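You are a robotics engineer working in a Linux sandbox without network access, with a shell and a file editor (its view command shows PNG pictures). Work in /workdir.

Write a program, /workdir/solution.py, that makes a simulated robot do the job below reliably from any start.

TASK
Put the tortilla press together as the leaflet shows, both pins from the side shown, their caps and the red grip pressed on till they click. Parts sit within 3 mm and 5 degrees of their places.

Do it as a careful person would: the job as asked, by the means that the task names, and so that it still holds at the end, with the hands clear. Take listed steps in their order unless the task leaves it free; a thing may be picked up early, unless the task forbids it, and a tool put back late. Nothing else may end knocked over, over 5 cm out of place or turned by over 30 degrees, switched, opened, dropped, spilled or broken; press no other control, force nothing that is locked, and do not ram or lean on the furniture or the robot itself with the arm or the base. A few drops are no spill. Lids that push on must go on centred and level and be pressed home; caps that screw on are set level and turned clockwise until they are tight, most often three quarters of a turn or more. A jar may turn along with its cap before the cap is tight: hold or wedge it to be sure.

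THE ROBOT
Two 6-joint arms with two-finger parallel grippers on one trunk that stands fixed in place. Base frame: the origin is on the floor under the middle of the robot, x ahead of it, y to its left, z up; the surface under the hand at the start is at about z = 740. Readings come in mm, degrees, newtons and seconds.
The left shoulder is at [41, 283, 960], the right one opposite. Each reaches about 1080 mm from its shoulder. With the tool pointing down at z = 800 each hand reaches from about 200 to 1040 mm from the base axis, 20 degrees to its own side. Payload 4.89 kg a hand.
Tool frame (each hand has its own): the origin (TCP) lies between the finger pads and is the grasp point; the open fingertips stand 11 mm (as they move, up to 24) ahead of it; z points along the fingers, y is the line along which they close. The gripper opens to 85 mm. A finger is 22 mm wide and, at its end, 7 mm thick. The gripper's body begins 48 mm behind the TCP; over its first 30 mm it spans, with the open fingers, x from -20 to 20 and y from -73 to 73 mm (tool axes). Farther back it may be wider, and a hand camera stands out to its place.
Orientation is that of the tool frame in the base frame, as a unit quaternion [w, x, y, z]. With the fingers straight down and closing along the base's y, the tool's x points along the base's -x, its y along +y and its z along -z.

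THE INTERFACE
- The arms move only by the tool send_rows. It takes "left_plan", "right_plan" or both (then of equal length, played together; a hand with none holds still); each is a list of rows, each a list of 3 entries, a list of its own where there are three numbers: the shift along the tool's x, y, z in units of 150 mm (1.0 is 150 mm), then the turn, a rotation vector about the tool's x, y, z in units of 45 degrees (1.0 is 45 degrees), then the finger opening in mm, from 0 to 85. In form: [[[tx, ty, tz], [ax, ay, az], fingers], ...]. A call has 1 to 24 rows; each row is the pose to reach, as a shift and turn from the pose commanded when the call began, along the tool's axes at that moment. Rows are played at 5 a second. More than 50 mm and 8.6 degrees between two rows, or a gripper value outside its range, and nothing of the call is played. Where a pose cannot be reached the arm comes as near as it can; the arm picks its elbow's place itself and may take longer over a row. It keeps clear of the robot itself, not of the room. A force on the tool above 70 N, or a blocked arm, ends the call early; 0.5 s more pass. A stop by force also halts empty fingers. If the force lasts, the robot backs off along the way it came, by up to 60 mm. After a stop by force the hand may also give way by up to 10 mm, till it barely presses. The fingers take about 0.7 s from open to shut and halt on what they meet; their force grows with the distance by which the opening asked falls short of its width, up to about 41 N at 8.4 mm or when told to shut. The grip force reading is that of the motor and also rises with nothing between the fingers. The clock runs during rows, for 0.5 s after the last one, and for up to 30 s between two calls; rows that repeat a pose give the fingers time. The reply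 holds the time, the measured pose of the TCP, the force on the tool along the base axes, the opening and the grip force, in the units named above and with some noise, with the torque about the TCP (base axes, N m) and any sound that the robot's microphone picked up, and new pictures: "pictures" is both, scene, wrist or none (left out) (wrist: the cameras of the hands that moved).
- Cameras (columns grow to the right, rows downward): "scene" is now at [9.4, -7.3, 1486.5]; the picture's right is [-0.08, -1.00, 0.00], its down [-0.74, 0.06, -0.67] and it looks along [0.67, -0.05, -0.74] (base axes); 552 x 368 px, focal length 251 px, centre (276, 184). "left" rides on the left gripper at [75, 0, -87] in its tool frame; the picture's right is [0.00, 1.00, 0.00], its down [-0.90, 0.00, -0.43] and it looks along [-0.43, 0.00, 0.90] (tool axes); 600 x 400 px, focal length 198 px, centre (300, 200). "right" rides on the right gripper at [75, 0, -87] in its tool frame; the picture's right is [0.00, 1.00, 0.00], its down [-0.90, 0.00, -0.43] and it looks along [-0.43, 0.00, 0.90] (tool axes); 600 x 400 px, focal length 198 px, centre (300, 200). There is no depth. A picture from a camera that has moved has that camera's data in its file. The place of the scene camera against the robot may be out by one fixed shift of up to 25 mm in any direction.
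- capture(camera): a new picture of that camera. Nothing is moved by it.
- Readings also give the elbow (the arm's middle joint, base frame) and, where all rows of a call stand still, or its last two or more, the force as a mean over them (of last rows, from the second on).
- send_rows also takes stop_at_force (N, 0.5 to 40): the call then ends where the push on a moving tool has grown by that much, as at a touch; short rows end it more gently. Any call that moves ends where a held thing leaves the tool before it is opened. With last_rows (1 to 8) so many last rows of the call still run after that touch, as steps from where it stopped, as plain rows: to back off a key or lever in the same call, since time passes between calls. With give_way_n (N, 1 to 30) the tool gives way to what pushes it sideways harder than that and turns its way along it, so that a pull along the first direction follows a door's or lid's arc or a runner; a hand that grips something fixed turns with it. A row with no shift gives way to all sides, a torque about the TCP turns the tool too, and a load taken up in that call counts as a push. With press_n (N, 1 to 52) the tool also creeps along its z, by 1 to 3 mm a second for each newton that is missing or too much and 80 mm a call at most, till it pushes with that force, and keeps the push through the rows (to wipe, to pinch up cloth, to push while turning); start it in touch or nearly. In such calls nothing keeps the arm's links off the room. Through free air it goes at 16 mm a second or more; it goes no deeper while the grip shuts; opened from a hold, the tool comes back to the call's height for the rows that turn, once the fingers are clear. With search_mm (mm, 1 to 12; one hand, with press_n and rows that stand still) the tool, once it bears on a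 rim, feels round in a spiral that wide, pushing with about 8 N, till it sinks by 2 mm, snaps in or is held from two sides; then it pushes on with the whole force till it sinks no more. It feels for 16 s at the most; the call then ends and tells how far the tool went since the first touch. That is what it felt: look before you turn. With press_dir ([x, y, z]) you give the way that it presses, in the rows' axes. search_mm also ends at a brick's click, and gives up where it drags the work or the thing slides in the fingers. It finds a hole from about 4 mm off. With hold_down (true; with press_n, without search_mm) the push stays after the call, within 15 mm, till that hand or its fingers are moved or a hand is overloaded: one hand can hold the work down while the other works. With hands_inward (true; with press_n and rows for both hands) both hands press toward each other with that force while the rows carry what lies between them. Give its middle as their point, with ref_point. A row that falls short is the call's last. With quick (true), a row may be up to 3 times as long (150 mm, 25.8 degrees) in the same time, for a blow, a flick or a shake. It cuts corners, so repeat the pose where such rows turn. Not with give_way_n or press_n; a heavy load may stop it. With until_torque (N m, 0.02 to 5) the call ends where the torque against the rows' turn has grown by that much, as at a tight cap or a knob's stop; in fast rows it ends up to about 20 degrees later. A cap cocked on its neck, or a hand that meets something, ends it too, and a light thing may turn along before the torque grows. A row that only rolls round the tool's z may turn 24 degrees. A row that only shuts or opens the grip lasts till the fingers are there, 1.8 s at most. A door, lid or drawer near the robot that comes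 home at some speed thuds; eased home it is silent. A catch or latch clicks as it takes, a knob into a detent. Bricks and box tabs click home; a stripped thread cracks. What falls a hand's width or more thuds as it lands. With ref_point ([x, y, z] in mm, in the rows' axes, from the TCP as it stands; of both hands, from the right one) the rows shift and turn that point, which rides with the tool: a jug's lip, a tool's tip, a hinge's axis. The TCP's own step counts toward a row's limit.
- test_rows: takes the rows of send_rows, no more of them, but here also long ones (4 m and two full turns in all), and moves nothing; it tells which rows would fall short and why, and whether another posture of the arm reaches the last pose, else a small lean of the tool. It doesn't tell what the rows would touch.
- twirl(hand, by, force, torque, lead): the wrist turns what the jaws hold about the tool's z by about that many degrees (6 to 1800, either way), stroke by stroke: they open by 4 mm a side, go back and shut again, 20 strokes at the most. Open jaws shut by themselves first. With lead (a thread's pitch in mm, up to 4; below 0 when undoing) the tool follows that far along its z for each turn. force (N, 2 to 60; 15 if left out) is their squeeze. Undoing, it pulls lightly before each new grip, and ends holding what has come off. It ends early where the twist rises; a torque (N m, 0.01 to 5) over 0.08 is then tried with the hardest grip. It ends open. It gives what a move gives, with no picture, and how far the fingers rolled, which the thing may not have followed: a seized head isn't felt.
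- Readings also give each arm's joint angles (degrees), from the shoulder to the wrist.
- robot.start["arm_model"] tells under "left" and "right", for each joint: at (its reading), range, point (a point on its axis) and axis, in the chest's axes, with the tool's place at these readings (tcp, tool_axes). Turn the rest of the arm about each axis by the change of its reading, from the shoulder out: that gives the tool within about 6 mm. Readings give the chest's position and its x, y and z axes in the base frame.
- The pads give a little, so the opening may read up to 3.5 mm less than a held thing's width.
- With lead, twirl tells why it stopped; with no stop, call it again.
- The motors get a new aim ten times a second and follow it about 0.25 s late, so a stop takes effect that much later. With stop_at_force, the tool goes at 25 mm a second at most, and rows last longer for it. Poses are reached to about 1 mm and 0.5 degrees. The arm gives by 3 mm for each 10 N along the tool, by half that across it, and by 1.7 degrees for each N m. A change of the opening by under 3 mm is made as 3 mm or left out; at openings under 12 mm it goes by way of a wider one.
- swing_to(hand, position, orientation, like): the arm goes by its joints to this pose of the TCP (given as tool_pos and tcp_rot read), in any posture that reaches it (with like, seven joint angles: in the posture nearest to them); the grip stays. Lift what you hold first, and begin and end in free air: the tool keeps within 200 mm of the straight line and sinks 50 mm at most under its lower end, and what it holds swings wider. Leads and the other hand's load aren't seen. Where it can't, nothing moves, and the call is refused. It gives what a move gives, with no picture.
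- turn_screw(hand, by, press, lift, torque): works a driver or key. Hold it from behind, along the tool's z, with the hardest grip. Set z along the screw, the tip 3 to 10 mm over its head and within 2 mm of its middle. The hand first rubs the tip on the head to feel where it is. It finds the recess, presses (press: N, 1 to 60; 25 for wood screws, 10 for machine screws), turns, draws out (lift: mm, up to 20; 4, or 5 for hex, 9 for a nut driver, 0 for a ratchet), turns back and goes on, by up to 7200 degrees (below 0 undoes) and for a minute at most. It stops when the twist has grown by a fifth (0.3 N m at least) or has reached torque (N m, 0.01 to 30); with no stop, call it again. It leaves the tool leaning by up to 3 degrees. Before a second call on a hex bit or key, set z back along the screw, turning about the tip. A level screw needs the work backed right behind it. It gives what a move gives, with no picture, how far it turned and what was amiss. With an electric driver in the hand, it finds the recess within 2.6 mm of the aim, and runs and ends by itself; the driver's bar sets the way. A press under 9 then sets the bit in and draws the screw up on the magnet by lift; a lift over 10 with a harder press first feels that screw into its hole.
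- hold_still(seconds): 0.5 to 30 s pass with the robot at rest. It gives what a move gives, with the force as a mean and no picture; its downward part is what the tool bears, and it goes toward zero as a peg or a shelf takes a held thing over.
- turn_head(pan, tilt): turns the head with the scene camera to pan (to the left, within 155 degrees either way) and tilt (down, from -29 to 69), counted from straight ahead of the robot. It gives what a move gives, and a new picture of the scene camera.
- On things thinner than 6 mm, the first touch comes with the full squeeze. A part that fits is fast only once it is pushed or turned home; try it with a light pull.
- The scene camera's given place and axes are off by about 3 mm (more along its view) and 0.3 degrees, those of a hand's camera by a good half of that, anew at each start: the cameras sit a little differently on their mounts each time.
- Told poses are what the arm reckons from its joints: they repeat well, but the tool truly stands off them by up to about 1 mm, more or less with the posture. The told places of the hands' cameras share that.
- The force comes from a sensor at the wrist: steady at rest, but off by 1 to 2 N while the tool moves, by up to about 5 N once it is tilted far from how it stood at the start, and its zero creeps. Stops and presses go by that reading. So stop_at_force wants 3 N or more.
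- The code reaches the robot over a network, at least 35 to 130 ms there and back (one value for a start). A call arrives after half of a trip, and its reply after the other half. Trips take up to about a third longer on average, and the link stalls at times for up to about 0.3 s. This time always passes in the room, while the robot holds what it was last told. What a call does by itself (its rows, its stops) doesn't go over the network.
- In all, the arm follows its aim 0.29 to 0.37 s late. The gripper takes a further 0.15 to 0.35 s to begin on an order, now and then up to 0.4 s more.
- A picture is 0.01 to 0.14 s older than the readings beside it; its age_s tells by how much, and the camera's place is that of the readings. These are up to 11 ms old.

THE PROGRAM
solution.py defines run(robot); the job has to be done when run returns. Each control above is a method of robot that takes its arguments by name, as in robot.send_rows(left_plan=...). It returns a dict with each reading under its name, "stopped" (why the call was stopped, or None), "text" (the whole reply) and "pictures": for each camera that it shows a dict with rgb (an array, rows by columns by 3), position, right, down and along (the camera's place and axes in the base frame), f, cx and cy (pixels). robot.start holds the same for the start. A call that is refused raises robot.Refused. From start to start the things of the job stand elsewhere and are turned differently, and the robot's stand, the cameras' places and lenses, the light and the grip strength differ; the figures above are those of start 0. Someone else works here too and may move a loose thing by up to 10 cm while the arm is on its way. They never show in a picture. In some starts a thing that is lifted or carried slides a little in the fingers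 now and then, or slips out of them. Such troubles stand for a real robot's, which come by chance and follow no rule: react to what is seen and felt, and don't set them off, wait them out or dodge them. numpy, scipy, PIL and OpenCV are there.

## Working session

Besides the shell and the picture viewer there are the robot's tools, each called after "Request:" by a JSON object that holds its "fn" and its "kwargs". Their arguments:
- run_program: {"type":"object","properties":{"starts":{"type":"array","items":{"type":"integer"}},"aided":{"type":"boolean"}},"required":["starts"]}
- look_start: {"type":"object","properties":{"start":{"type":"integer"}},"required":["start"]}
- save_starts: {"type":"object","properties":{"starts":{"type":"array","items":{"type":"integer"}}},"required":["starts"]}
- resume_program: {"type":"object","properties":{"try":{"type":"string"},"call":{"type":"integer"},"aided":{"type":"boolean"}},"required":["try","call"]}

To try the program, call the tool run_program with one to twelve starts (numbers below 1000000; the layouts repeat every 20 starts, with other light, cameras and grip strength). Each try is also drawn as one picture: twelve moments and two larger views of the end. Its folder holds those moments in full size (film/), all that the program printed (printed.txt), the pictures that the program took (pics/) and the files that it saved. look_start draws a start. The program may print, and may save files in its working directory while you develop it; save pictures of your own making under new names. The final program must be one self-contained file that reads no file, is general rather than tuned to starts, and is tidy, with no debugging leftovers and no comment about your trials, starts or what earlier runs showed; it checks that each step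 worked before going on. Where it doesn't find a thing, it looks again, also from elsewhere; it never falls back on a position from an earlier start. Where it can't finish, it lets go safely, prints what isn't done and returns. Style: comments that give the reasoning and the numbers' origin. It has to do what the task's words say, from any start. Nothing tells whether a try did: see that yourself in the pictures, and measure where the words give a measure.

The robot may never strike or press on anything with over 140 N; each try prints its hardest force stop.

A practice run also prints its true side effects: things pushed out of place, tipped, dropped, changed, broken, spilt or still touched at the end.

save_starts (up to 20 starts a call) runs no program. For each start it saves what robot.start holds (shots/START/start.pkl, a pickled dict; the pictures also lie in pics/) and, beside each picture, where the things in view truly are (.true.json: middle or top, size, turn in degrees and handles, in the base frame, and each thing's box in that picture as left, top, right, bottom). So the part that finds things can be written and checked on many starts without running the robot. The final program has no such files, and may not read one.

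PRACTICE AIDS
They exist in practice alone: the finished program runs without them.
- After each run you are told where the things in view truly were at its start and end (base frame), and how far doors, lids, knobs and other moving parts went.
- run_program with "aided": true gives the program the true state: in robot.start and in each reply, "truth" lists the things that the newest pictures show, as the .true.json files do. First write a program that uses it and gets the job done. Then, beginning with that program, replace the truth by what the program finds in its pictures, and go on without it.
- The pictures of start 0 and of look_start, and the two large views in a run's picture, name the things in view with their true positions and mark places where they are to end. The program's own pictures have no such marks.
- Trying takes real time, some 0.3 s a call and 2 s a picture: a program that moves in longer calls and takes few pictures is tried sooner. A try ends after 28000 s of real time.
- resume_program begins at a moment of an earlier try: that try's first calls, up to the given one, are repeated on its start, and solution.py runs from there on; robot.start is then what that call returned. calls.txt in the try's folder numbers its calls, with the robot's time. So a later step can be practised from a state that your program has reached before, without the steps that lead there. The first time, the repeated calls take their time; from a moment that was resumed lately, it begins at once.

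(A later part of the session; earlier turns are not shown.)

View /workdir/tmp/m0.png

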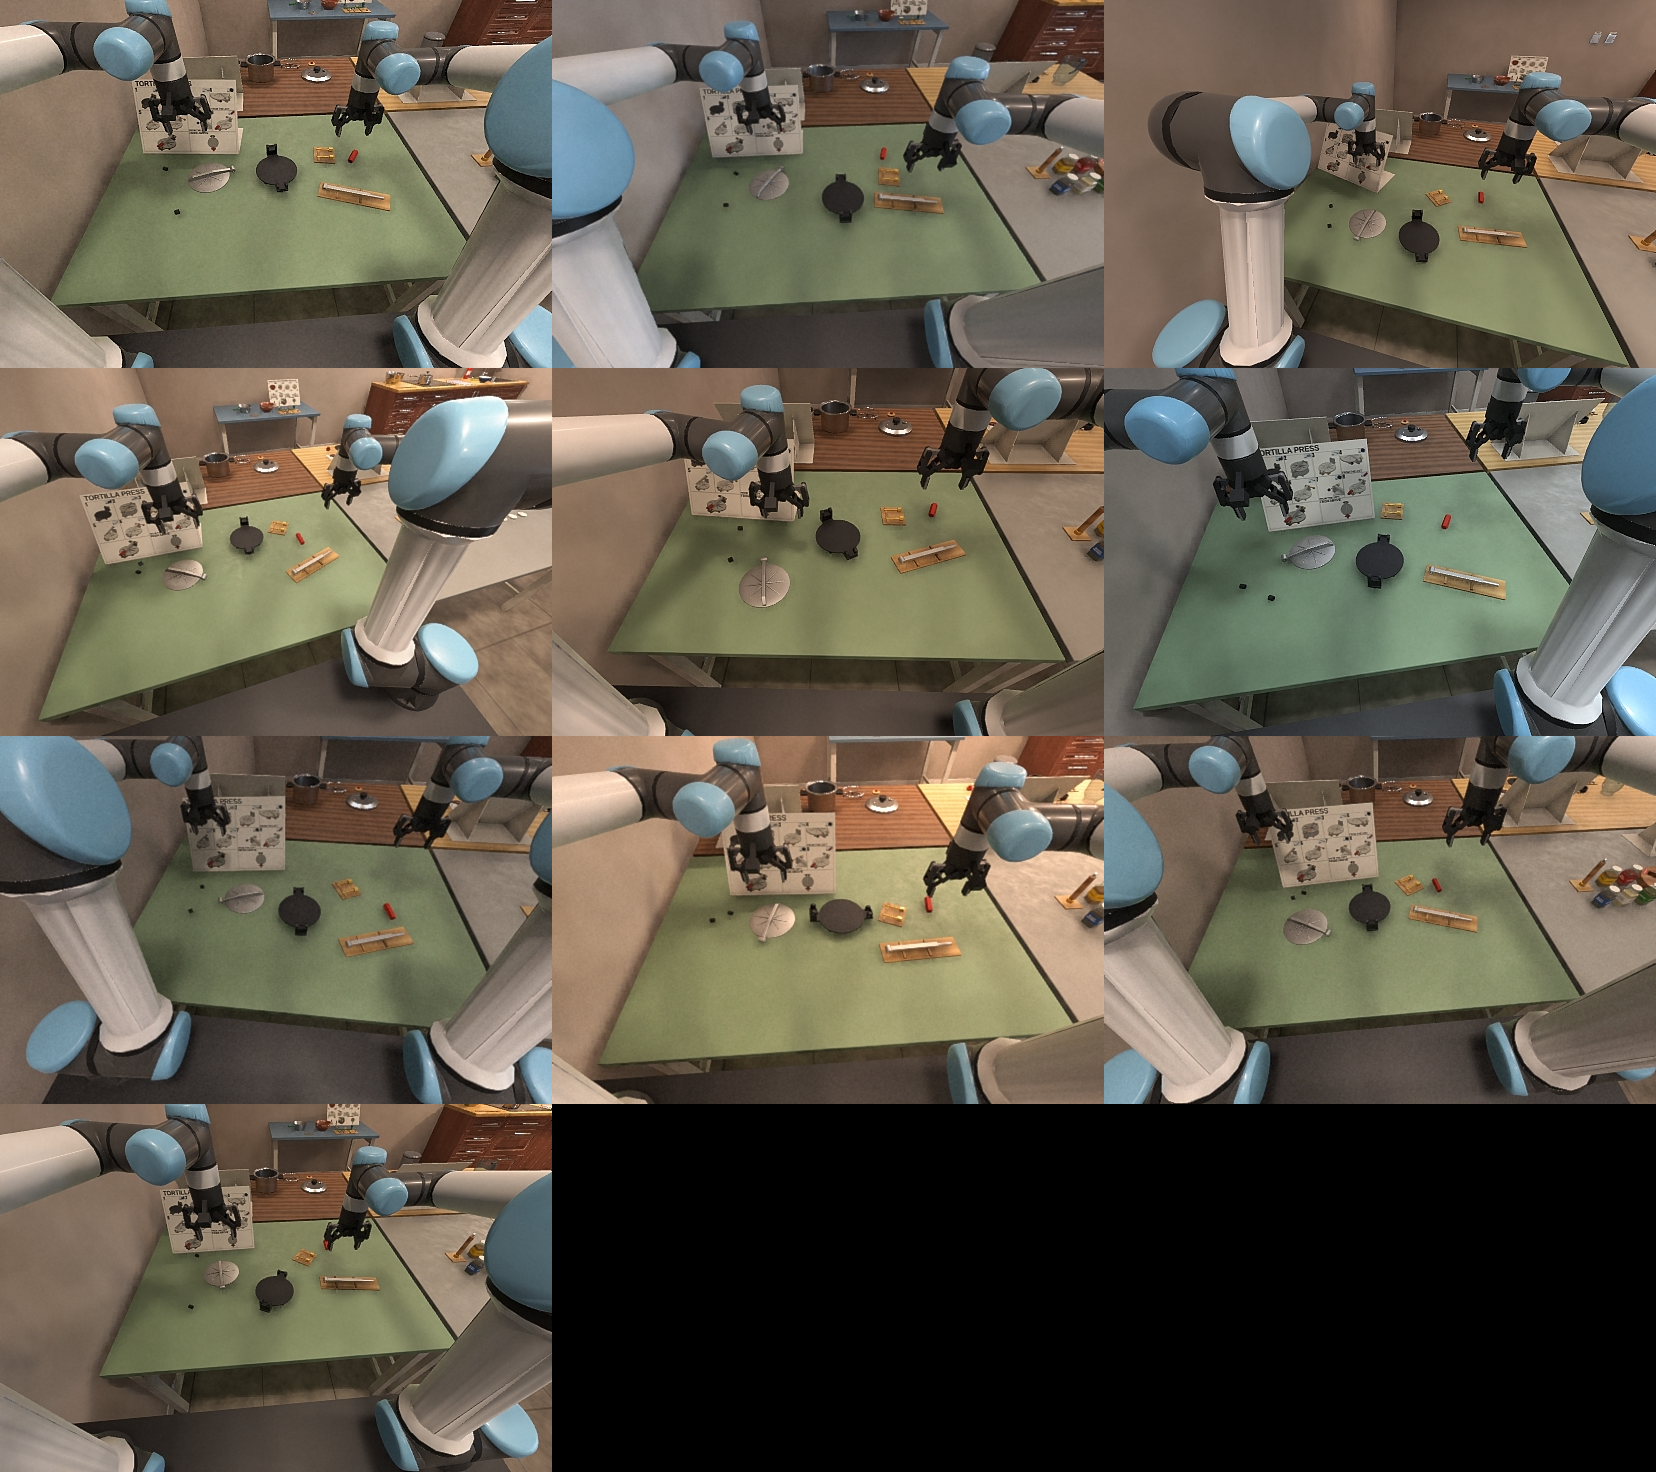

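View /workdir/tmp/m1.png

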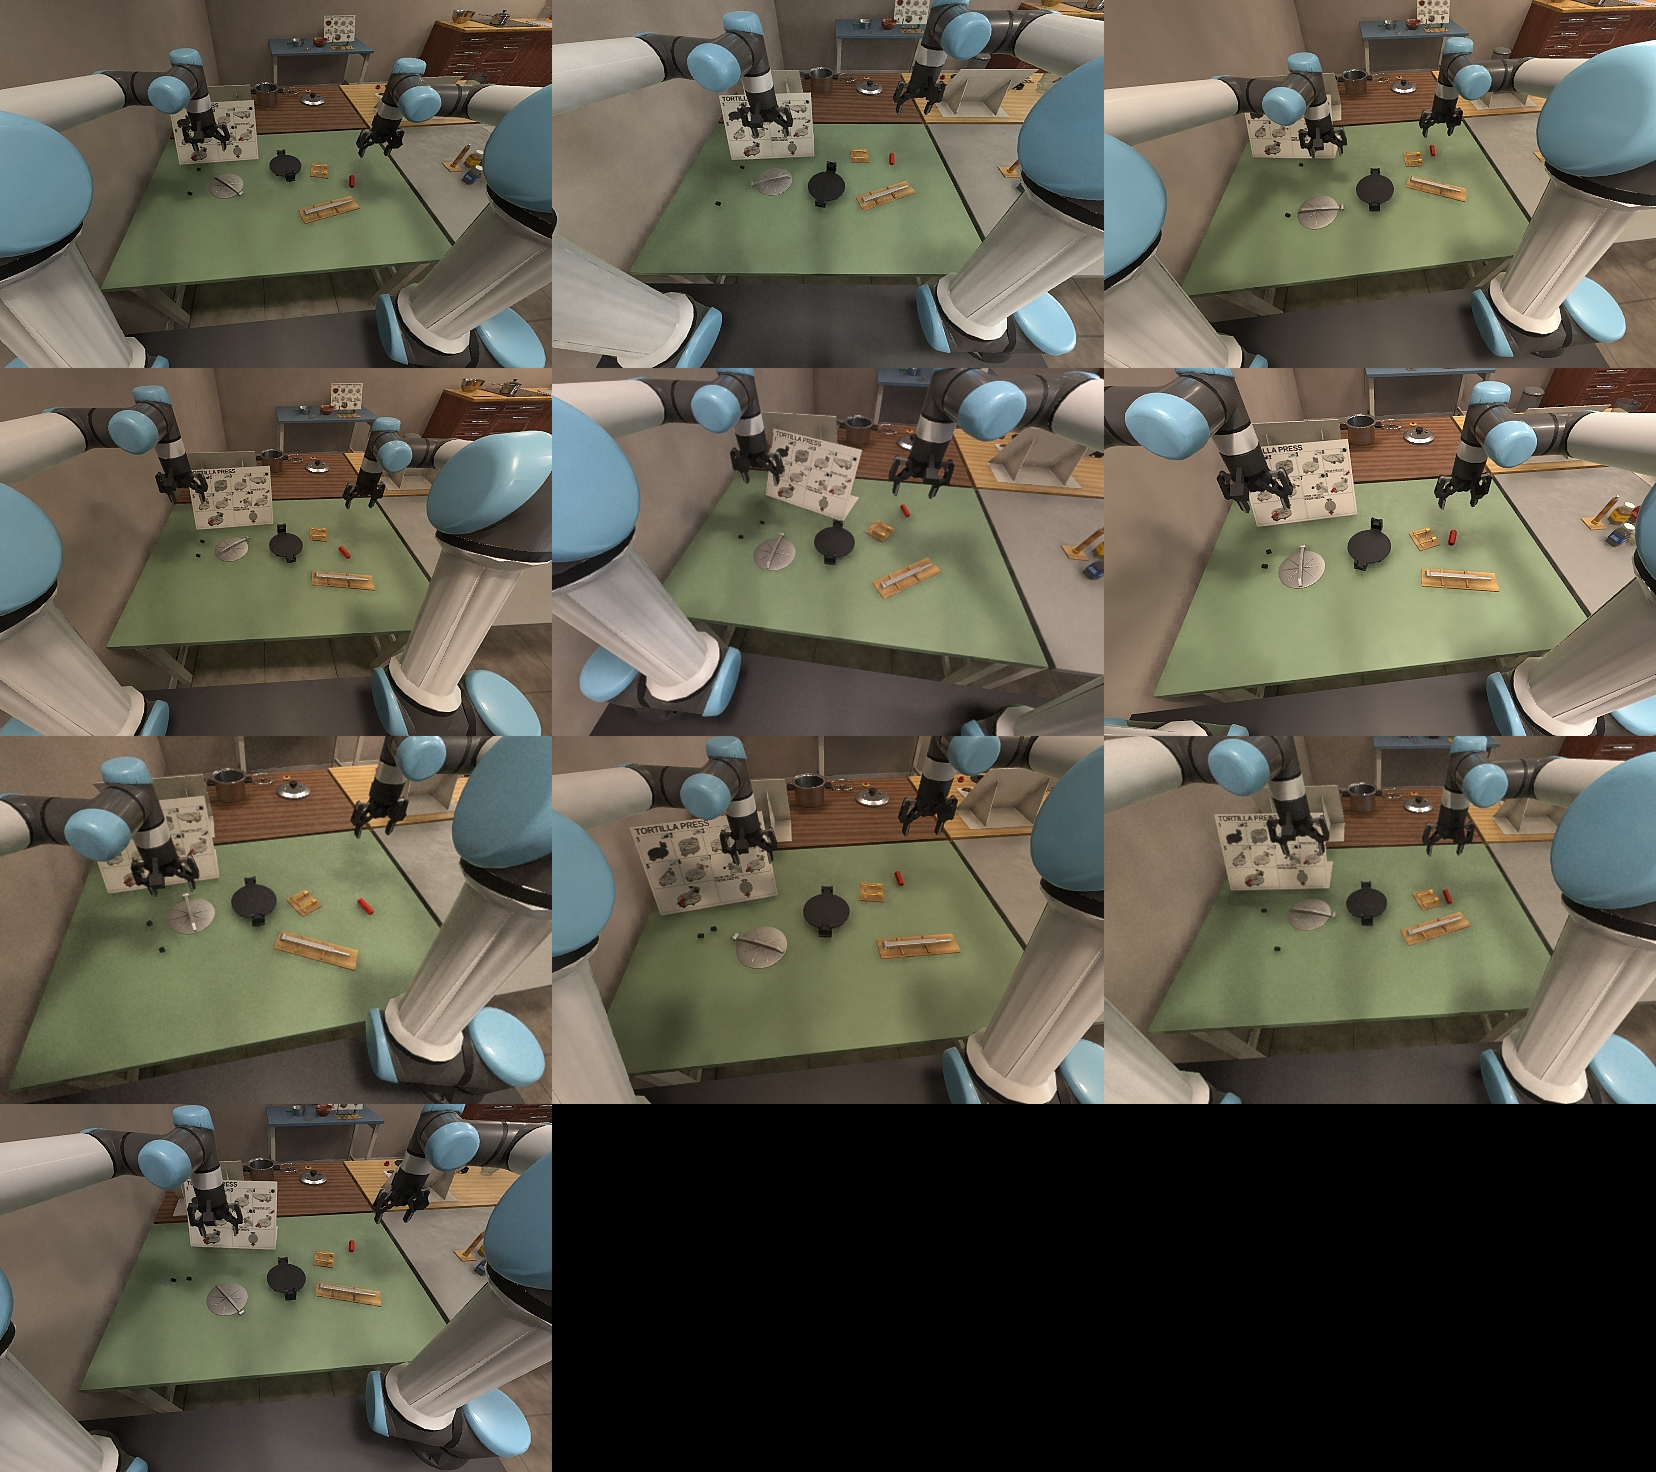

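```bash
cd /workdir; cat > lib0.py <<'EOF'
import numpy as np, pickle
from scipy.spatial.transform import Rotation as Rot

def q2R(q): return Rot.from_quat([q[1],q[2],q[3],q[0]]).as_matrix()
def R2q(R):
    q=Rot.from_matrix(R).as_quat(); return [float(q[3]),float(q[0]),float(q[1]),float(q[2])]
def unit(v): v=np.asarray(v,float); return v/np.linalg.norm(v)
def Rz(d): return Rot.from_euler('z',d,degrees=True).as_matrix()
def Rx(d): return Rot.from_euler('x',d,degrees=True).as_matrix()
def Ry(d): return Rot.from_euler('y',d,degrees=True).as_matrix()
DOWN=np.diag([-1.,1,-1])
CAMP=np.array([75.,0,-87]); CAMR=np.array([[0,1,0],[-0.903,0,-0.4296],[-0.4296,0,0.903]]).T
def cam_pose(eye,target,down):
    a=unit(np.array(target,float)-eye); d=np.array(down,float); d=unit(d-a*(d@a)); r=np.cross(d,a)
    C=np.stack([r,d,a],1); R=Rot.from_matrix(C@CAMR.T).as_matrix()
    return np.array(eye,float)-R@CAMP,R
class Arm:
    def __init__(s,robot,side):
        s.r=robot;s.side=side;s.last=robot.start
        s.p=np.array(robot.start[side+'_tool_pos']);s.R=q2R(robot.start[side+'_tcp_rot']);s.g=robot.start[side+'_finger_gap']
    def move(s,p,R=None,g=None,step=40,rstep=8,**kw):
        R=s.R if R is None else R; g=s.g if g is None else g
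        p=np.array(p,float)
        rv=Rot.from_matrix(s.R.T@R).as_rotvec(); 
        n=max(1,int(np.ceil(max(np.linalg.norm(p-s.p)/step,np.degrees(np.linalg.norm(rv))/rstep))))
        poses=[(s.p+(p-s.p)*k/n,s.R@Rot.from_rotvec(rv*k/n).as_matrix()) for k in range(1,n+1)]
        while poses:
            ch,poses=poses[:20],poses[20:]
            rows=[[list(s.R.T@(a-s.p)/150),list(np.degrees(Rot.from_matrix(s.R.T@b).as_rotvec())/45),g] for a,b in ch]
            s.last=s.r.send_rows(**{s.side+'_plan':rows},**kw)
            s.p,s.R=ch[-1]; s.g=g
            mp=np.array(s.last[s.side+'_tool_pos']); mR=q2R(s.last[s.side+'_tcp_rot'])
            e=np.linalg.norm(mp-s.p)
            if s.last['stopped'] or e>3:
                print('MOVE',s.side,s.last['stopped'],e,s.last['text']); s.p,s.R=mp,mR; break
        return s.last
    def look(s,eye,target,down,name=None):
        p,R=cam_pose(np.array(eye,float),target,down); s.move(p,R)
        r=s.r.capture(camera=s.side)
        if name: pickle.dump(r,open(name+'.pkl','wb'))
        return r
EOF
cat lib0.py > solution.py; cat >> solution.py <<'EOF'
def run(robot):
    L=Arm(robot,'left'); R=Arm(robot,'right')
    print(robot.start['truth'])
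    c=np.array([961.,312,873])
    n=np.array([-np.cos(np.radians(-5)),-np.sin(np.radians(-5)),0.])
    side=np.array([-n[1],n[0],0])
    nn=unit(n*np.cos(np.radians(30))+np.array([0,0,np.sin(np.radians(30))]))
    up=np.cross(nn,side); up*=np.sign(up[2])
    L.move([560,250,1100])
    r=L.look(c+nn*260,c,up,'a0')
    print(r.keys()); print(r['text'])
    for i,(a,b) in enumerate([(-140,50),(0,50),(140,50),(140,-40),(0,-40),(-140,-40)]):
        t=c+side*a+up*b
        L.look(t+nn*190,t,up,'a%d'%(i+1))
EOF
```

```text
(no output)
```

Request:
{"fn": "look_start", "kwargs": {"start": 7}}

```text
clock: 0.0
left_tool_pos: [545.5, 127.8, 1037.8]
left_tcp_rot: [0.0, -0.001, 1.0, 0.0]
left_ft_force: [0.0, 0.0, 0.0]
left_torque: [0.0, 0.0, 0.0]
left_finger_gap: 85.2
left_grip_force: 0.1
left_joint angles: [17.4, 9.7, 0.0, 94.9, 104.6, 90.0, 17.4]
left_elbow: [126.2, 392.0, 1379.1]
right_tool_pos: [499.3, -343.1, 1005.2]
right_tcp_rot: [0.0, 0.0, 1.0, 0.0]
right_ft_force: [0.0, 0.0, 0.0]
right_torque: [0.0, 0.0, 0.0]
right_finger_gap: 85.2
right_grip_force: 0.0
right_joint angles: [-7.6, -5.8, 0.0, 116.0, 110.3, 90.0, -7.6]
right_elbow: [19.1, -406.9, 1383.0]
chest position: [0.0, 0.1, 960.0]
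chest axes: [[1.0, 0.0004, 0.0], [-0.0004, 1.0, 0.0], [0.0, 0.0, 1.0]]
head pan, tilt: [-3.9, 49.2]
pictures: runs/002_start7/pics/000_scene.png, runs/002_start7/pics/000_right.png, runs/002_start7/pics/000_left.png
```

```bash
cd /workdir; sed -i 's/c=np.array(\[961.,312,873\])/c=np.array([932.,314,873])/' solution.py
```

```text
(no output)
```

Request:
{"fn": "run_program", "kwargs": {"starts": [0], "aided": true}}

```text
start 0: the program ran to its end; ended at 14 s after 15 calls; force stops 0; side effects: none; picture: runs/003_start0/film.png
truly, at the start (base frame, mm): press base middle [723.0, -45.0, 774.0], turned -83.0 degrees; press plate middle [723.0, 215.0, 753.0], turned 17.0 degrees; press lever middle [581.0, -316.0, 762.0], turned -19.0 degrees; hinge pin middle [788.0, -256.0, 755.0], turned -99.0 degrees; hinge pin middle [838.0, -263.0, 755.0], turned -99.0 degrees; lever grip middle [785.0, -377.0, 752.0], turned 147.0 degrees; pin cap middle [548.0, 320.0, 748.0], turned 114.0 degrees; pin cap middle [773.0, 411.0, 748.0], turned 65.0 degrees; narrow drying board middle [578.0, -323.0, 747.0], turned -109.0 degrees; pin rest middle [813.0, -259.0, 746.0], turned -99.0 degrees; instruction leaflet middle [961.0, 312.0, 873.0], turned -95.0 degrees
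truly, at the end (base frame, mm): press base middle [723.0, -45.0, 774.0], turned -83.0 degrees; press plate middle [723.0, 215.0, 753.0], turned 17.0 degrees; press lever middle [581.0, -316.0, 762.0], turned -19.0 degrees; hinge pin middle [788.0, -256.0, 755.0], turned -99.0 degrees; hinge pin middle [838.0, -263.0, 755.0], turned -99.0 degrees; lever grip middle [785.0, -377.0, 752.0], turned 147.0 degrees; instruction leaflet middle [961.0, 312.0, 873.0], turned -95.0 degrees; narrow drying board middle [578.0, -323.0, 747.0], turned -109.0 degrees; pin rest middle [813.0, -259.0, 746.0], turned -99.0 degrees
[{'name': 'press base', 'centre': [723.0, -45.0, 774.0], 'size': [166.0, 230.0, 68.0], 'yaw': -83.0, 'tilt': 0, 'foot_top_z': [740.0, 808.0]}, {'name': 'press plate', 'centre': [723.0, 215.0, 753.0], 'size': [166.0, 192.0, 27.0], 'yaw': 17.0, 'tilt': 0, 'foot_top_z': [740.0, 767.0]}, {'name': 'press lever', 'centre': [581.0, -316.0, 762.0], 'size': [22.0, 20.0, 225.0], 'yaw': -19.0, 'tilt': 90, 'foot_top_z': [752.0, 772.0]}, {'name': 'hinge pin', 'centre': [788.0, -256.0, 755.0], 'size': [16.0, 18.0, 72.0], 'yaw': -99.0, 'tilt': 90, 'foot_top_z': [747.0, 763.0]}, {'name': 'hinge pin', 'centre': [838.0, -263.0, 755.0], 'size': [16.0, 18.0, 72.0], 'yaw': -99.0, 'tilt': 90, 'foot_top_z': [747.0, 763.0]}, {'name': 'lever grip', 'centre': [785.0, -377.0, 752.0], 'size': [23.0, 27.0, 70.0], 'yaw': 147.0, 'tilt': 90, 'foot_top_z': [740.0, 763.0]}, {'name': 'pin cap', 'centre': [548.0, 320.0, 748.0], 'size': [16.0, 18.0, 17.0], 'yaw': 114.0, 'tilt': 90, 'foot_top_z': [740.0, 756.0]}, {'name': 'pin cap', 'centre': [773.0, 411.0, 748.0], 'size': [16.0, 18.0, 17.0], 'yaw': 65.0, 'tilt': 90, 'foot_top_z': [740.0, 756.0]}, {'name': 'narrow drying board', 'centre': [578.0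, -323.0, 747.0], 'size': [260.0, 75.0, 15.0], 'yaw': -109.0, 'tilt': 0, 'foot_top_z': [740.0, 755.0]}, {'name': 'pin rest', 'centre': [813.0, -259.0, 746.0], 'size': [90.0, 100.0, 12.0], 'yaw': -99.0, 'tilt': 0, 'foot_top_z': [740.0, 752.0]}, {'name': 'instruction leaflet', 'centre': [961.0, 312.0, 873.0], 'size': [420.0, 193.0, 265.0], 'yaw': -95.0, 'tilt': 0, 'foot_top_z': [740.0, 1005.0]}]
dict_keys(['stopped', 'text', 'taken', 'truth', 'pictures'])
taken
```

```bash
cd /workdir; ls -R runs/003_start0 | head -60; cat runs/003_start0/calls.txt | cut -c1-200; python3 -c "
from PIL import Image
import glob
fs=sorted(glob.glob('runs/003_start0/pics/*left.png'))
print(fs)
W=Image.new('RGB',(1800,1200))
for i,f in enumerate(fs[-7:]):
    W.paste(Image.open(f).rotate(180),(600*(i%3),400*(i//3)))
W.save('tmp/a.png')
"
```

```text
runs/003_start0:
a0.pkl
a1.pkl
a2.pkl
a3.pkl
a4.pkl
a5.pkl
a6.pkl
calls.txt
film
film.png
pics
printed.txt
solution.py

runs/003_start0/film:
00_0s.png
01_0s.png
02_5s.png
03_5s.png
04_5s.png
05_5s.png
06_12s.png
07_12s.png
08_12s.png
09_12s.png
10_14s.png
11_14s.png

runs/003_start0/pics:
000_left.json
000_left.png
000_right.json
000_right.png
000_scene.json
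000_scene.png
003_left.json
003_left.png
006_left.json
006_left.png
008_left.json
008_left.png
010_left.json
010_left.png
012_left.json
012_left.png
015_left.json
015_left.png
017_left.json
017_left.png
1 1.1 s send_rows
2 3.6 s send_rows
3 3.6 s capture
4 5.4 s send_rows
5 5.5 s capture
6 7.0 s send_rows
7 7.0 s capture
8 8.6 s send_rows
9 8.6 s capture
10 9.9 s send_rows
11 10.0 s capture
12 12.4 s send_rows
13 12.5 s capture
14 14.0 s send_rows
15 14.1 s capture
['runs/003_start0/pics/000_left.png', 'runs/003_start0/pics/003_left.png', 'runs/003_start0/pics/006_left.png', 'runs/003_start0/pics/008_left.png', 'runs/003_start0/pics/010_left.png', 'runs/003_start0/pics/012_left.png', 'runs/003_start0/pics/015_left.png', 'runs/003_start0/pics/017_left.png']
```

View /workdir/tmp/a.png

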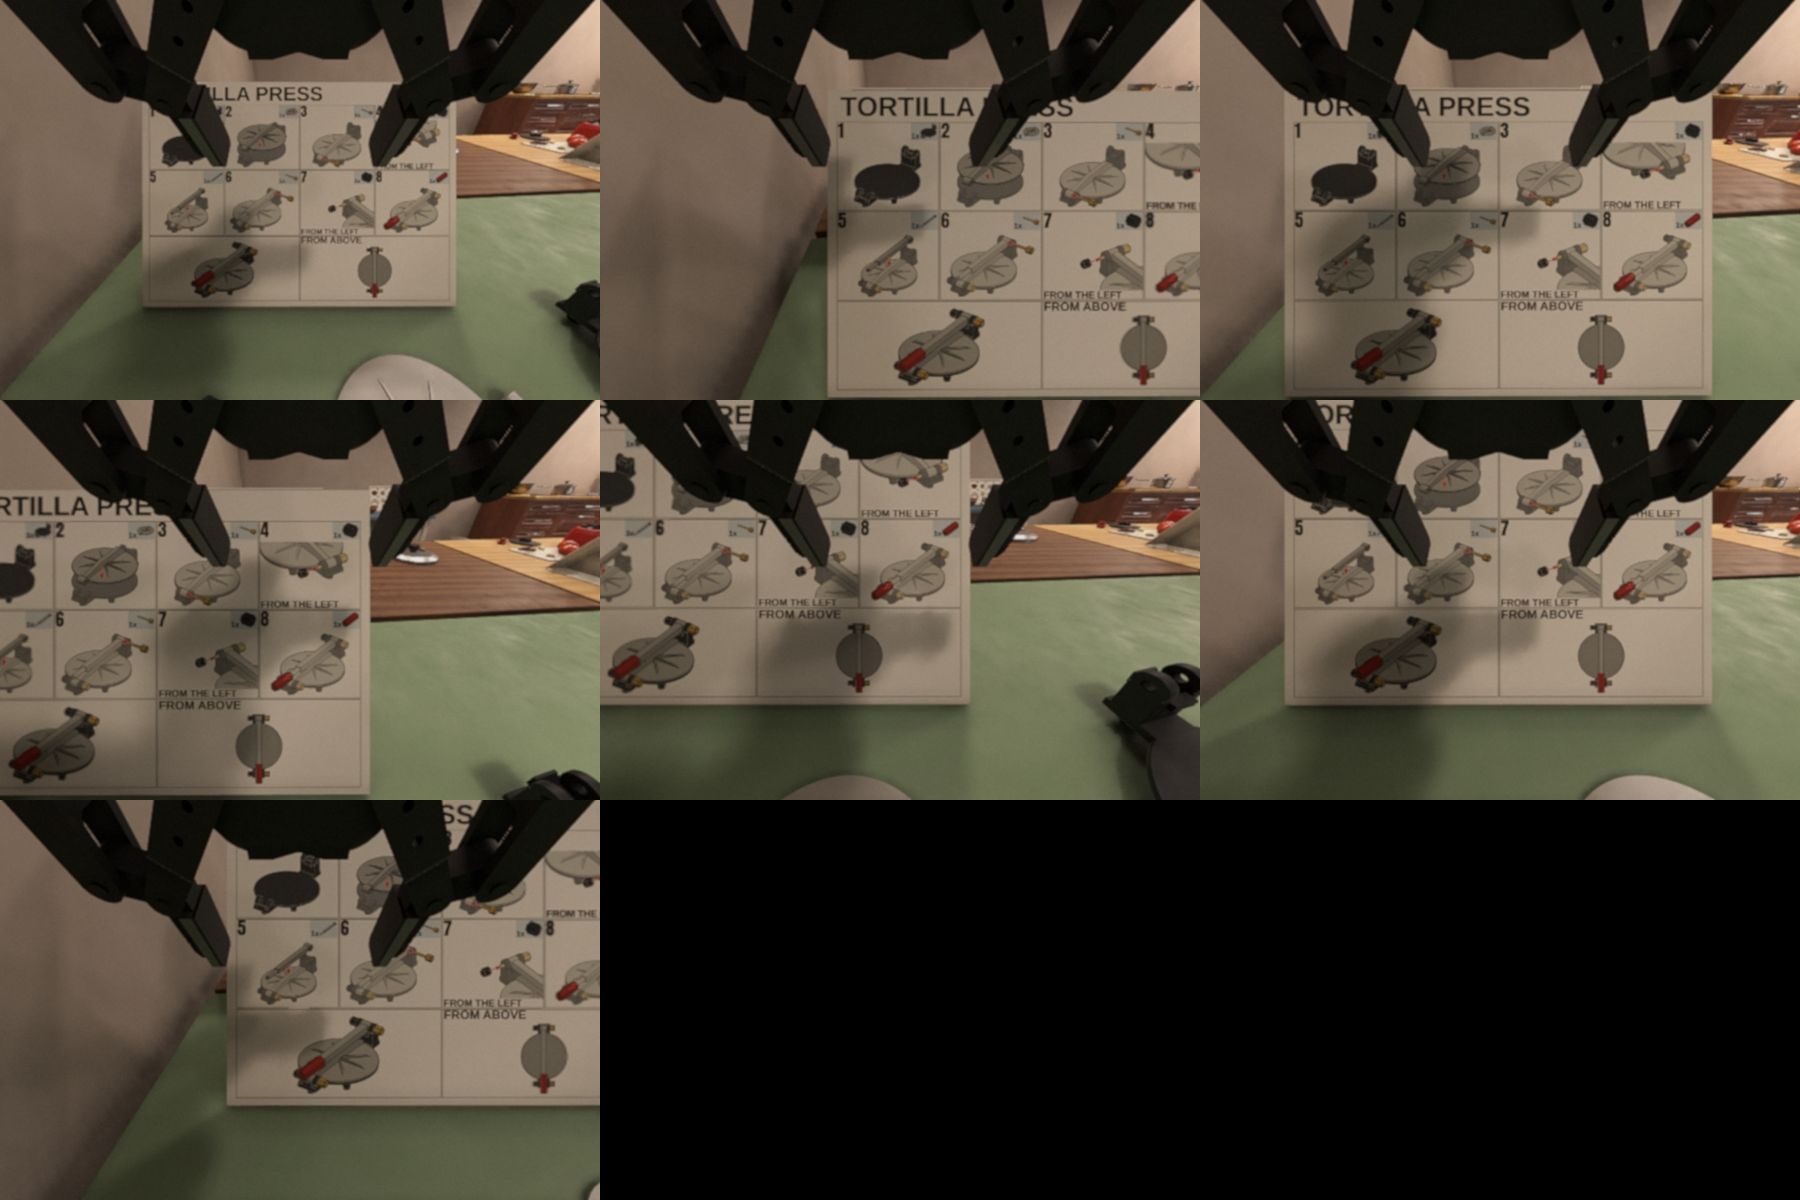

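```bash
cd /workdir; python3 -c "
from PIL import Image, ImageOps
import glob
fs=sorted(glob.glob('runs/003_start0/pics/*left.png'))[1:]
a=Image.open(fs[2]).rotate(180).crop((85,110,515,400)).resize((1720,1160),Image.LANCZOS)
ImageOps.autocontrast(a).save('tmp/a.png')
a=Image.open(fs[3]).rotate(180).crop((0,110,380,400)).resize((1520,1160),Image.LANCZOS)
ImageOps.autocontrast(a).save('tmp/b.png')
"
```

```text
(no output)
```

View /workdir/tmp/a.png

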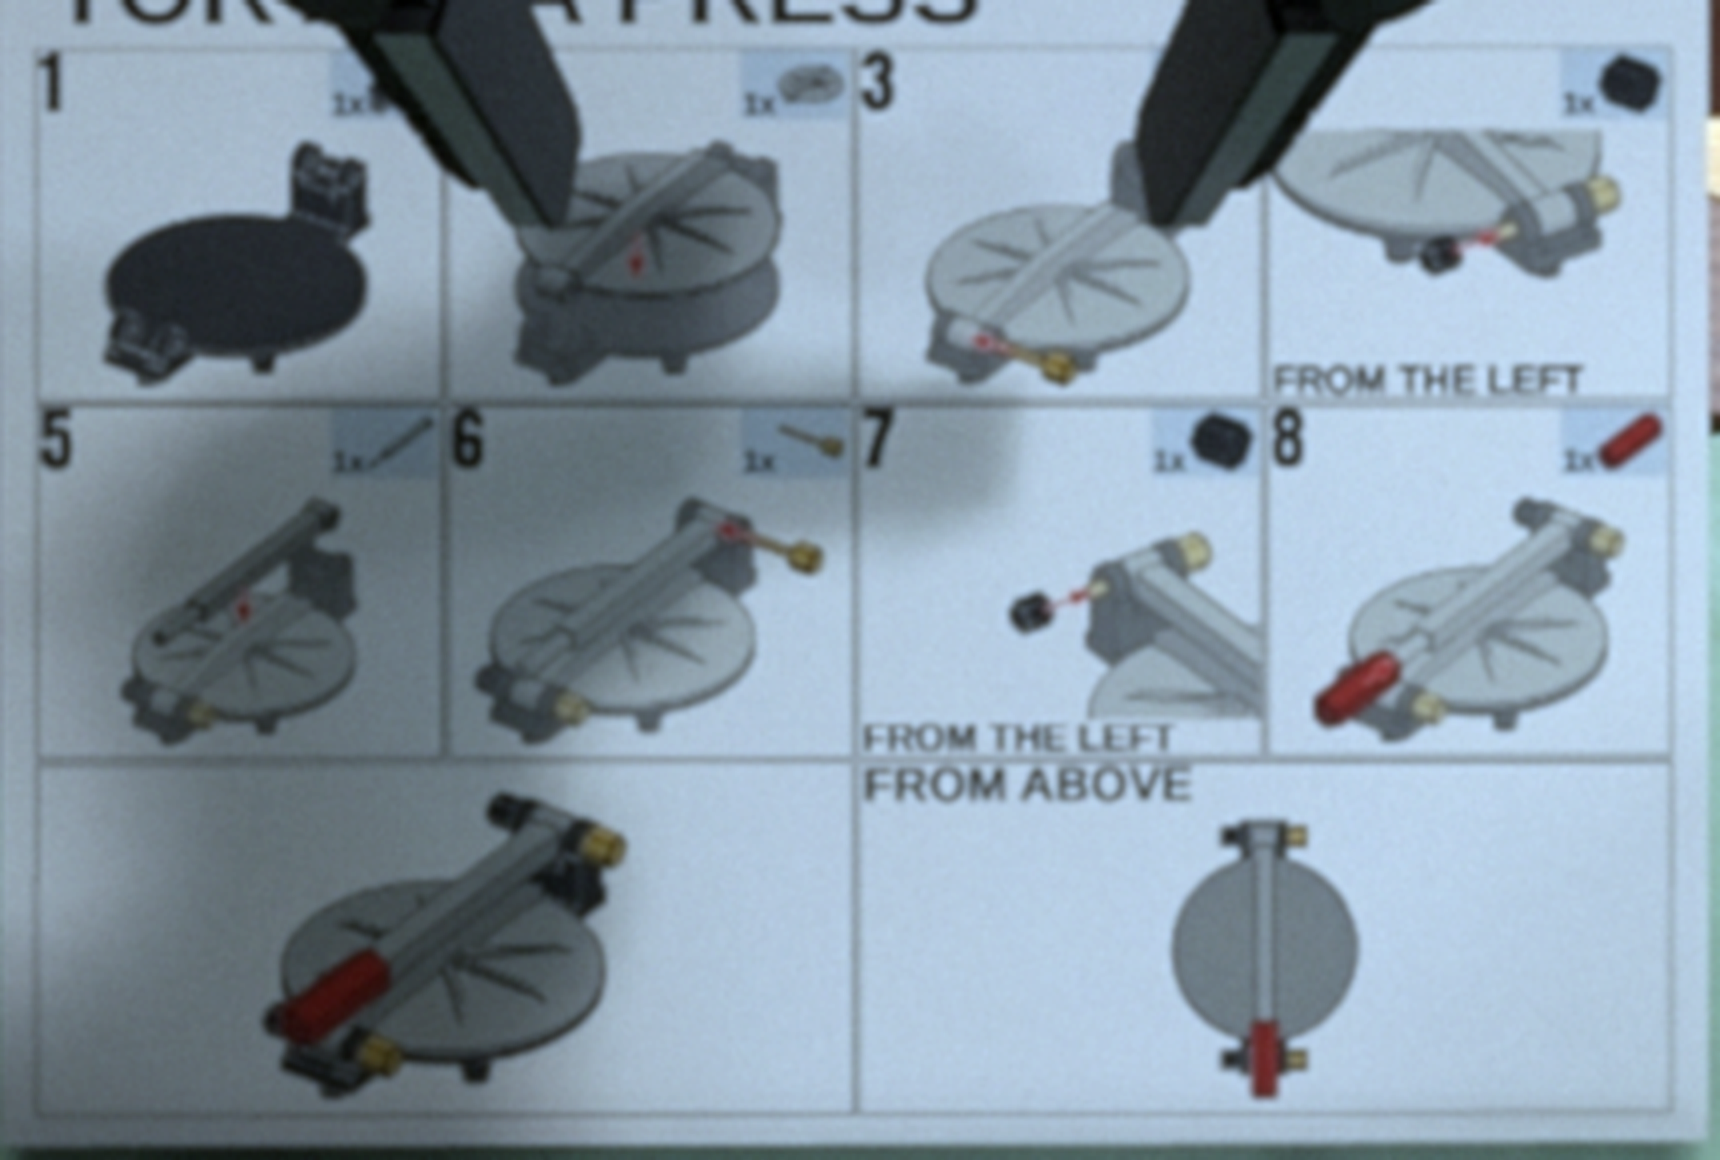

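View /workdir/tmp/b.png

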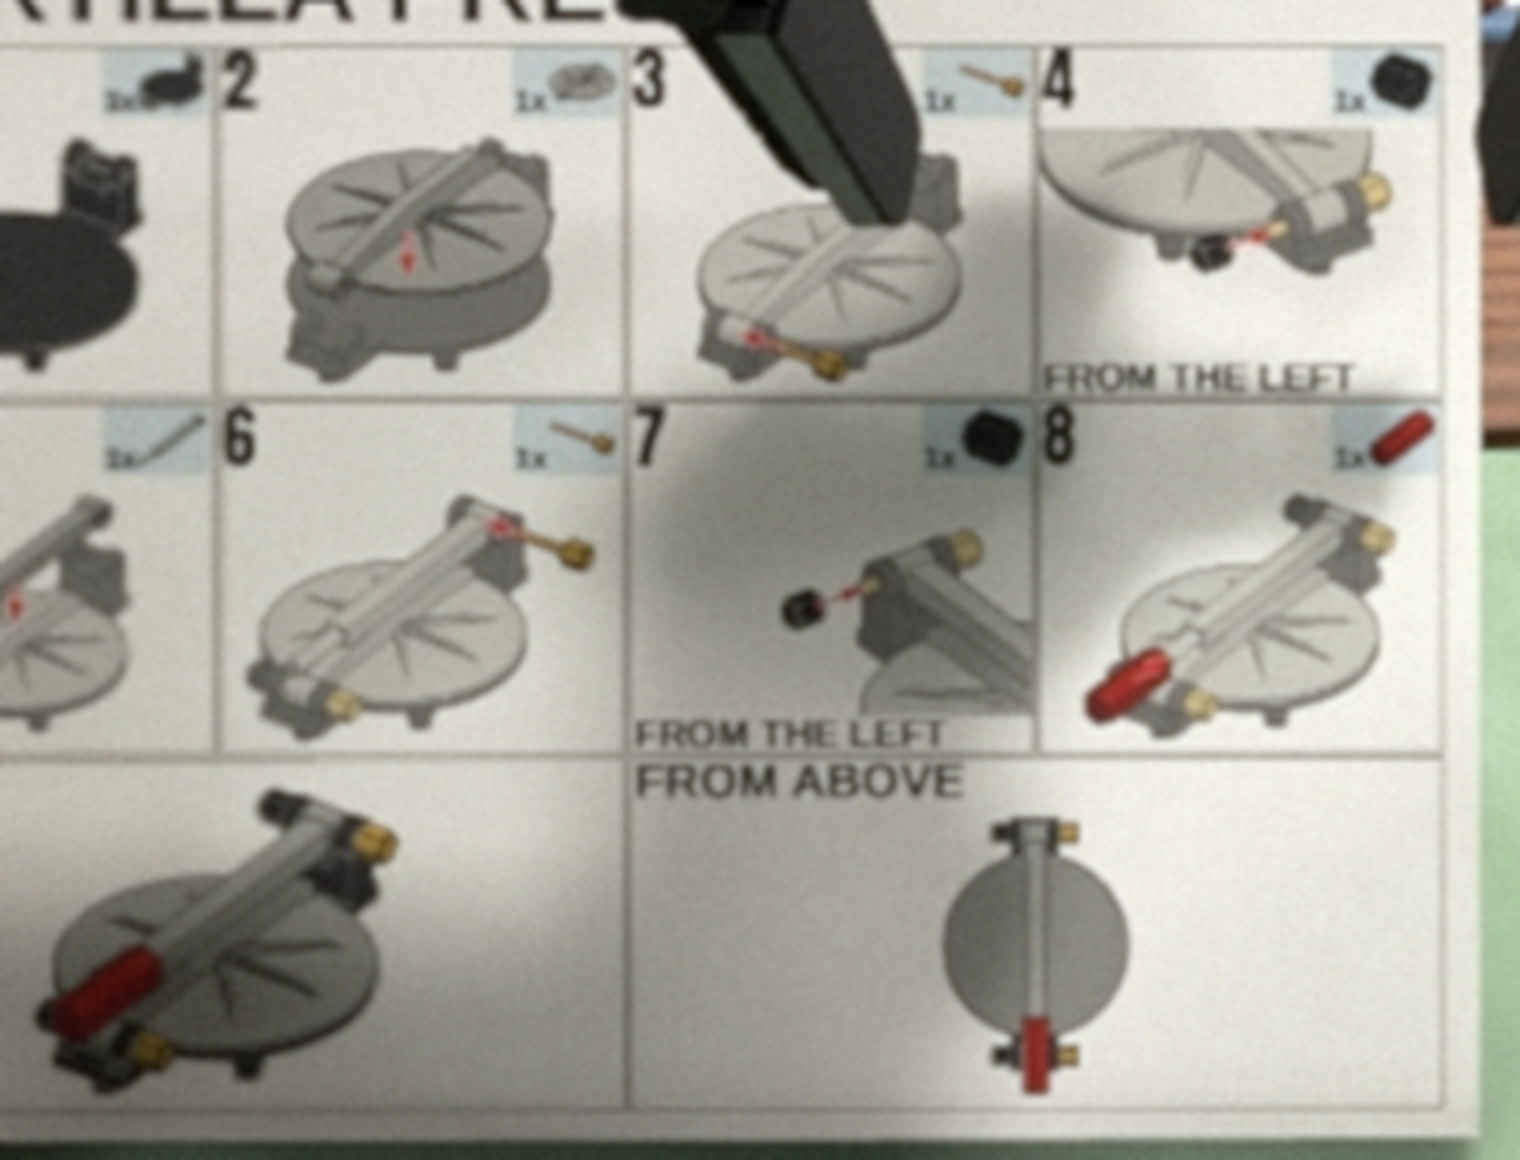

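```bash
cd /workdir; cat > tmp/leaf.py <<'EOF'
import json,pickle,numpy as np,cv2
tiles=[]
for s in range(20):
    st=pickle.load(open(f'shots/{s}/start.pkl','rb'))
    th=None
    for c in ['scene','left','right']:
        for t in json.load(open(f'shots/{s}/pics/000_{c}.true.json'))['things']:
            if 'leaflet' in t['name']: th=t
    if th is None: continue
    y=np.radians(th['yaw']); ex=np.array([np.cos(y),np.sin(y),0]); ey=np.array([-np.sin(y),np.cos(y),0])
    c=np.array(th['centre'])-ey*29
    up=ey*np.sin(np.radians(27))+np.array([0,0,np.cos(np.radians(27))])
    u,v=np.meshgrid(np.arange(-220,220,1.),np.arange(160,-160,-1.))
    P=c+u[...,None]*ex+v[...,None]*up
    row=[]
    for cam in ['left']:
        p=st['pictures'][cam]; d=P-p['position']; z=d@p['along']
        mx=(p['cx']+p['f']*(d@p['right'])/z).astype('f4'); my=(p['cy']+p['f']*(d@p['down'])/z).astype('f4')
        im=cv2.remap(p['rgb'],mx,my,cv2.INTER_CUBIC)[140:]
        im=np.clip(im*1.4,0,255).astype('u1')
        cv2.putText(im,str(s),(5,25),0,0.8,(255,0,0),2); row.append(im)
    tiles.append(np.hstack(row))
while len(tiles)%4: tiles.append(tiles[0]*0)
cv2.imwrite('tmp/a.png',np.vstack([np.hstack(tiles[i:i+4]) for i in range(0,len(tiles),4)])[...,::-1])
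EOF
python3 tmp/leaf.py
cat lib0.py > solution.py; cat >> solution.py <<'EOF'
def run(robot):
    L=Arm(robot,'left'); R=Arm(robot,'right')
    L.move([450,420,1100])
    b=np.array([723.,-45,774]); y=np.radians(-83); ex=np.array([np.cos(y),np.sin(y),0]); ey=np.array([-np.sin(y),np.cos(y),0]); ez=np.array([0,0,1.])
    def view(A,t,az,el,d,name):
        # az: direction from which we look (deg, base), el elevation
        v=np.array([np.cos(np.radians(az))*np.cos(np.radians(el)),np.sin(np.radians(az))*np.cos(np.radians(el)),np.sin(np.radians(el))])
        dn=np.array([-np.cos(np.radians(az))*np.sin(np.radians(el)),-np.sin(np.radians(az))*np.sin(np.radians(el)),np.cos(np.radians(el))])
        A.look(t+v*d,t,dn,name)
    view(R,b,187,90,220,'b0')
    low=b-ey*100+ez*0; post=b+ey*100+ez*20
    view(R,post,187,90,150,'b1')
    view(R,low,187,90,150,'b2')
    view(R,low,187,60,150,'b3')
    view(R,low,187,35,160,'b4')
    view(R,post,187,45,160,'b5')
    view(R,post,230,45,160,'b6')
    view(R,low,230,45,160,'b7')
    view(R,low,277,60,150,'b8')
    view(R,low,277,35,150,'b9')
    view(R,post,277,35,150,'b10')
    view(R,post,277,60,150,'b11')
    pr=np.array([813.,-259,750])
    view(R,pr,270,70,220,'p0')
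    view(R,pr,171,90,150,'p1')
    view(R,pr,171,45,150,'p2')
    view(R,pr,261,45,150,'p3')
    g=np.array([785.,-377,752])
    view(R,g,237,90,150,'g0')
    view(R,g,237,45,150,'g1')
    view(R,g,147,45,150,'g2')
    lv=np.array([581.,-316,762]); la=np.array([np.cos(np.radians(71)),np.sin(np.radians(71)),0])
    view(R,lv,161,90,170,'l0')
    view(R,lv,161,45,170,'l1')
    view(R,lv+la*90,161,40,150,'l2')
    view(R,lv-la*90,161,40,150,'l3')
    view(R,lv-la*90,251,45,150,'l4')
    R.move([500,-400,1100],DOWN)
    pl=np.array([723.,215,753])
    view(L,pl,180,90,200,'t0')
    view(L,pl,197,45,180,'t1')
    view(L,pl,150,45,180,'t2')
    view(L,pl,107,45,180,'t3')
    c=np.array([548.,320,748])
    view(L,c,114,90,140,'c0')
    view(L,c,114,45,140,'c1')
    view(L,c,204,45,140,'c2')
EOF
```

```text
(no output)
```

View /workdir/tmp/a.png

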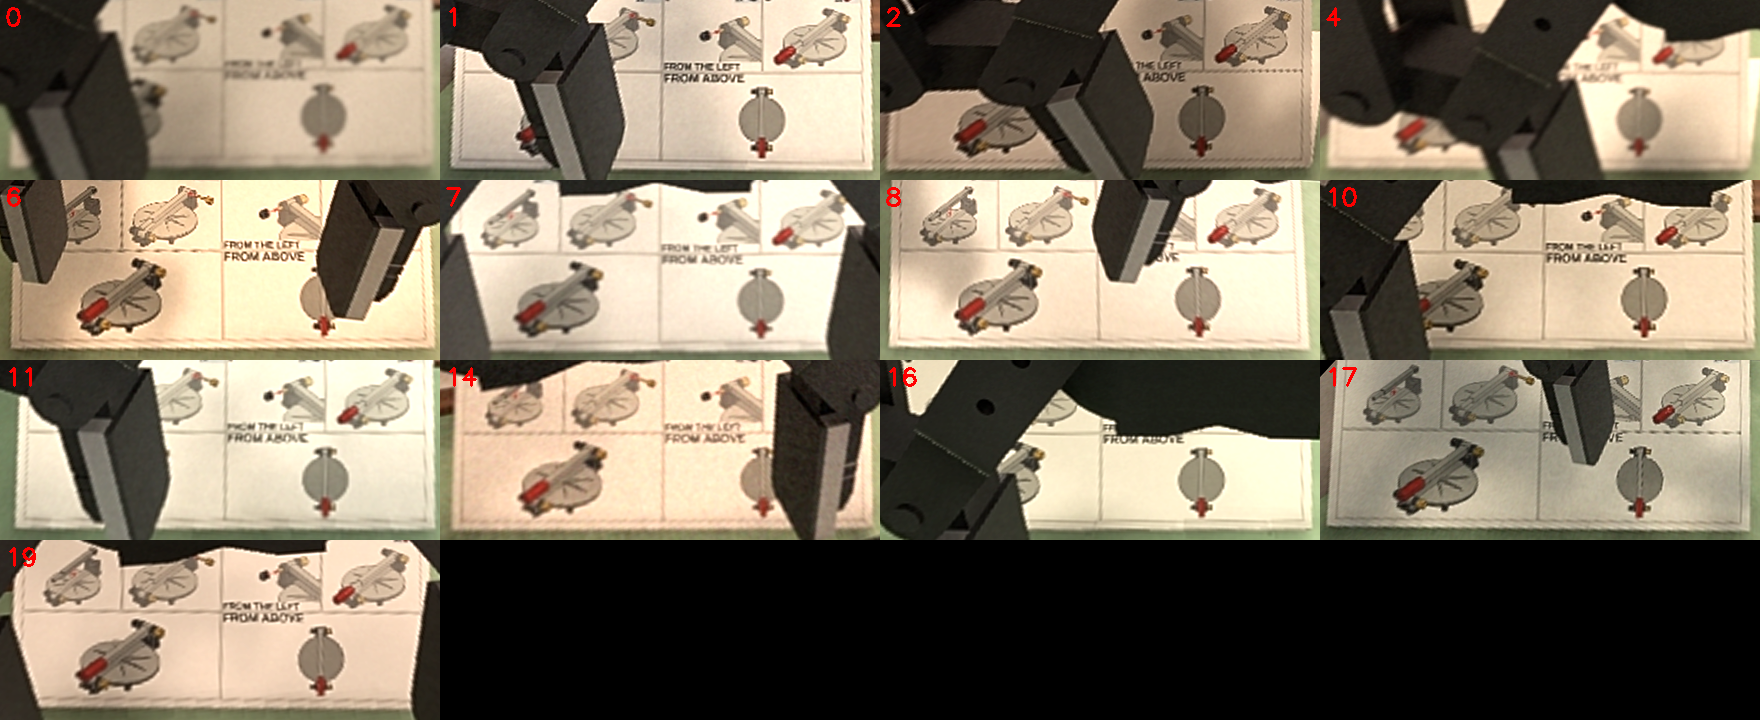

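Request:
{"fn": "run_program", "kwargs": {"starts": [0], "aided": true}}

```text
start 0: the program ran to its end; ended at 72 s after 64 calls; force stops 0; side effects: none; picture: runs/004_start0/film.png
truly, at the start (base frame, mm): press base middle [723.0, -45.0, 774.0], turned -83.0 degrees; press plate middle [723.0, 215.0, 753.0], turned 17.0 degrees; press lever middle [581.0, -316.0, 762.0], turned -19.0 degrees; hinge pin middle [788.0, -256.0, 755.0], turned -99.0 degrees; hinge pin middle [838.0, -263.0, 755.0], turned -99.0 degrees; lever grip middle [785.0, -377.0, 752.0], turned 147.0 degrees; pin cap middle [548.0, 320.0, 748.0], turned 114.0 degrees; pin cap middle [773.0, 411.0, 748.0], turned 65.0 degrees; narrow drying board middle [578.0, -323.0, 747.0], turned -109.0 degrees; pin rest middle [813.0, -259.0, 746.0], turned -99.0 degrees; instruction leaflet middle [961.0, 312.0, 873.0], turned -95.0 degrees
truly, at the end (base frame, mm): press base middle [723.0, -45.0, 774.0], turned -83.0 degrees; press plate middle [723.0, 215.0, 753.0], turned 17.0 degrees; press lever middle [581.0, -316.0, 762.0], turned -19.0 degrees; hinge pin middle [788.0, -256.0, 755.0], turned -99.0 degrees; hinge pin middle [838.0, -263.0, 755.0], turned -99.0 degrees; lever grip middle [785.0, -377.0, 752.0], turned 147.0 degrees; pin cap middle [548.0, 320.0, 748.0], turned 114.0 degrees; pin cap middle [773.0, 411.0, 748.0], turned 65.0 degrees; narrow drying board middle [578.0, -323.0, 747.0], turned -109.0 degrees; instruction leaflet middle [961.0, 312.0, 873.0], turned -95.0 degrees
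MOVE right None 97.80699897161848 clock: 5.7
left_tool_pos: [450.0, 420.1, 1099.8]
left_tcp_rot: [0.0, 0.0, 1.0, 0.0]
left_ft_force: [-0.2, 0.0, 0.0]
left_torque: [0.0, 0.0, 0.02]
left_finger_gap: 85.0
left_grip_force: 0.1
left_joint angles: [-20.1, -17.1, 0.0, 110.7, 93.6, 90.0, -20.1]
left_elbow: [-55.0, 370.0, 1365.9]
right_tool_pos: [765.3, -40.4, 876.3]
right_tcp_rot: [-0.218, -0.06, 0.974, -0.014]
right_ft_force: [0.1, 0.2, -0.6]
right_torque: [-0.01, 0.03, 0.01]
right_finger_gap: 85.0
right_grip_force: 0.0
right_joint angles: [17.4, 76.0, 0.0, 3.1, 54.2, 85.8, 9.4]
right_elbow: [451.0, -290.0, 1063.0]
right hand out of reach, approached as far as the arm can: row 1 (row 1: joint 3 at its end (1 is at the shoulder); short by 24.0 mm and 0.0 degrees)
right joints allow a turn about the tool's z of: [160.0, -180.0]
chest position: [0.2, -0.1, 960.0]
chest axes: [[1.0, 0.0, -0.0001], [0.0, 1.0, 0.0001], [0.0001, -0.0001, 1.0]]
head pan, tilt: [-4.3, 47.9]
```

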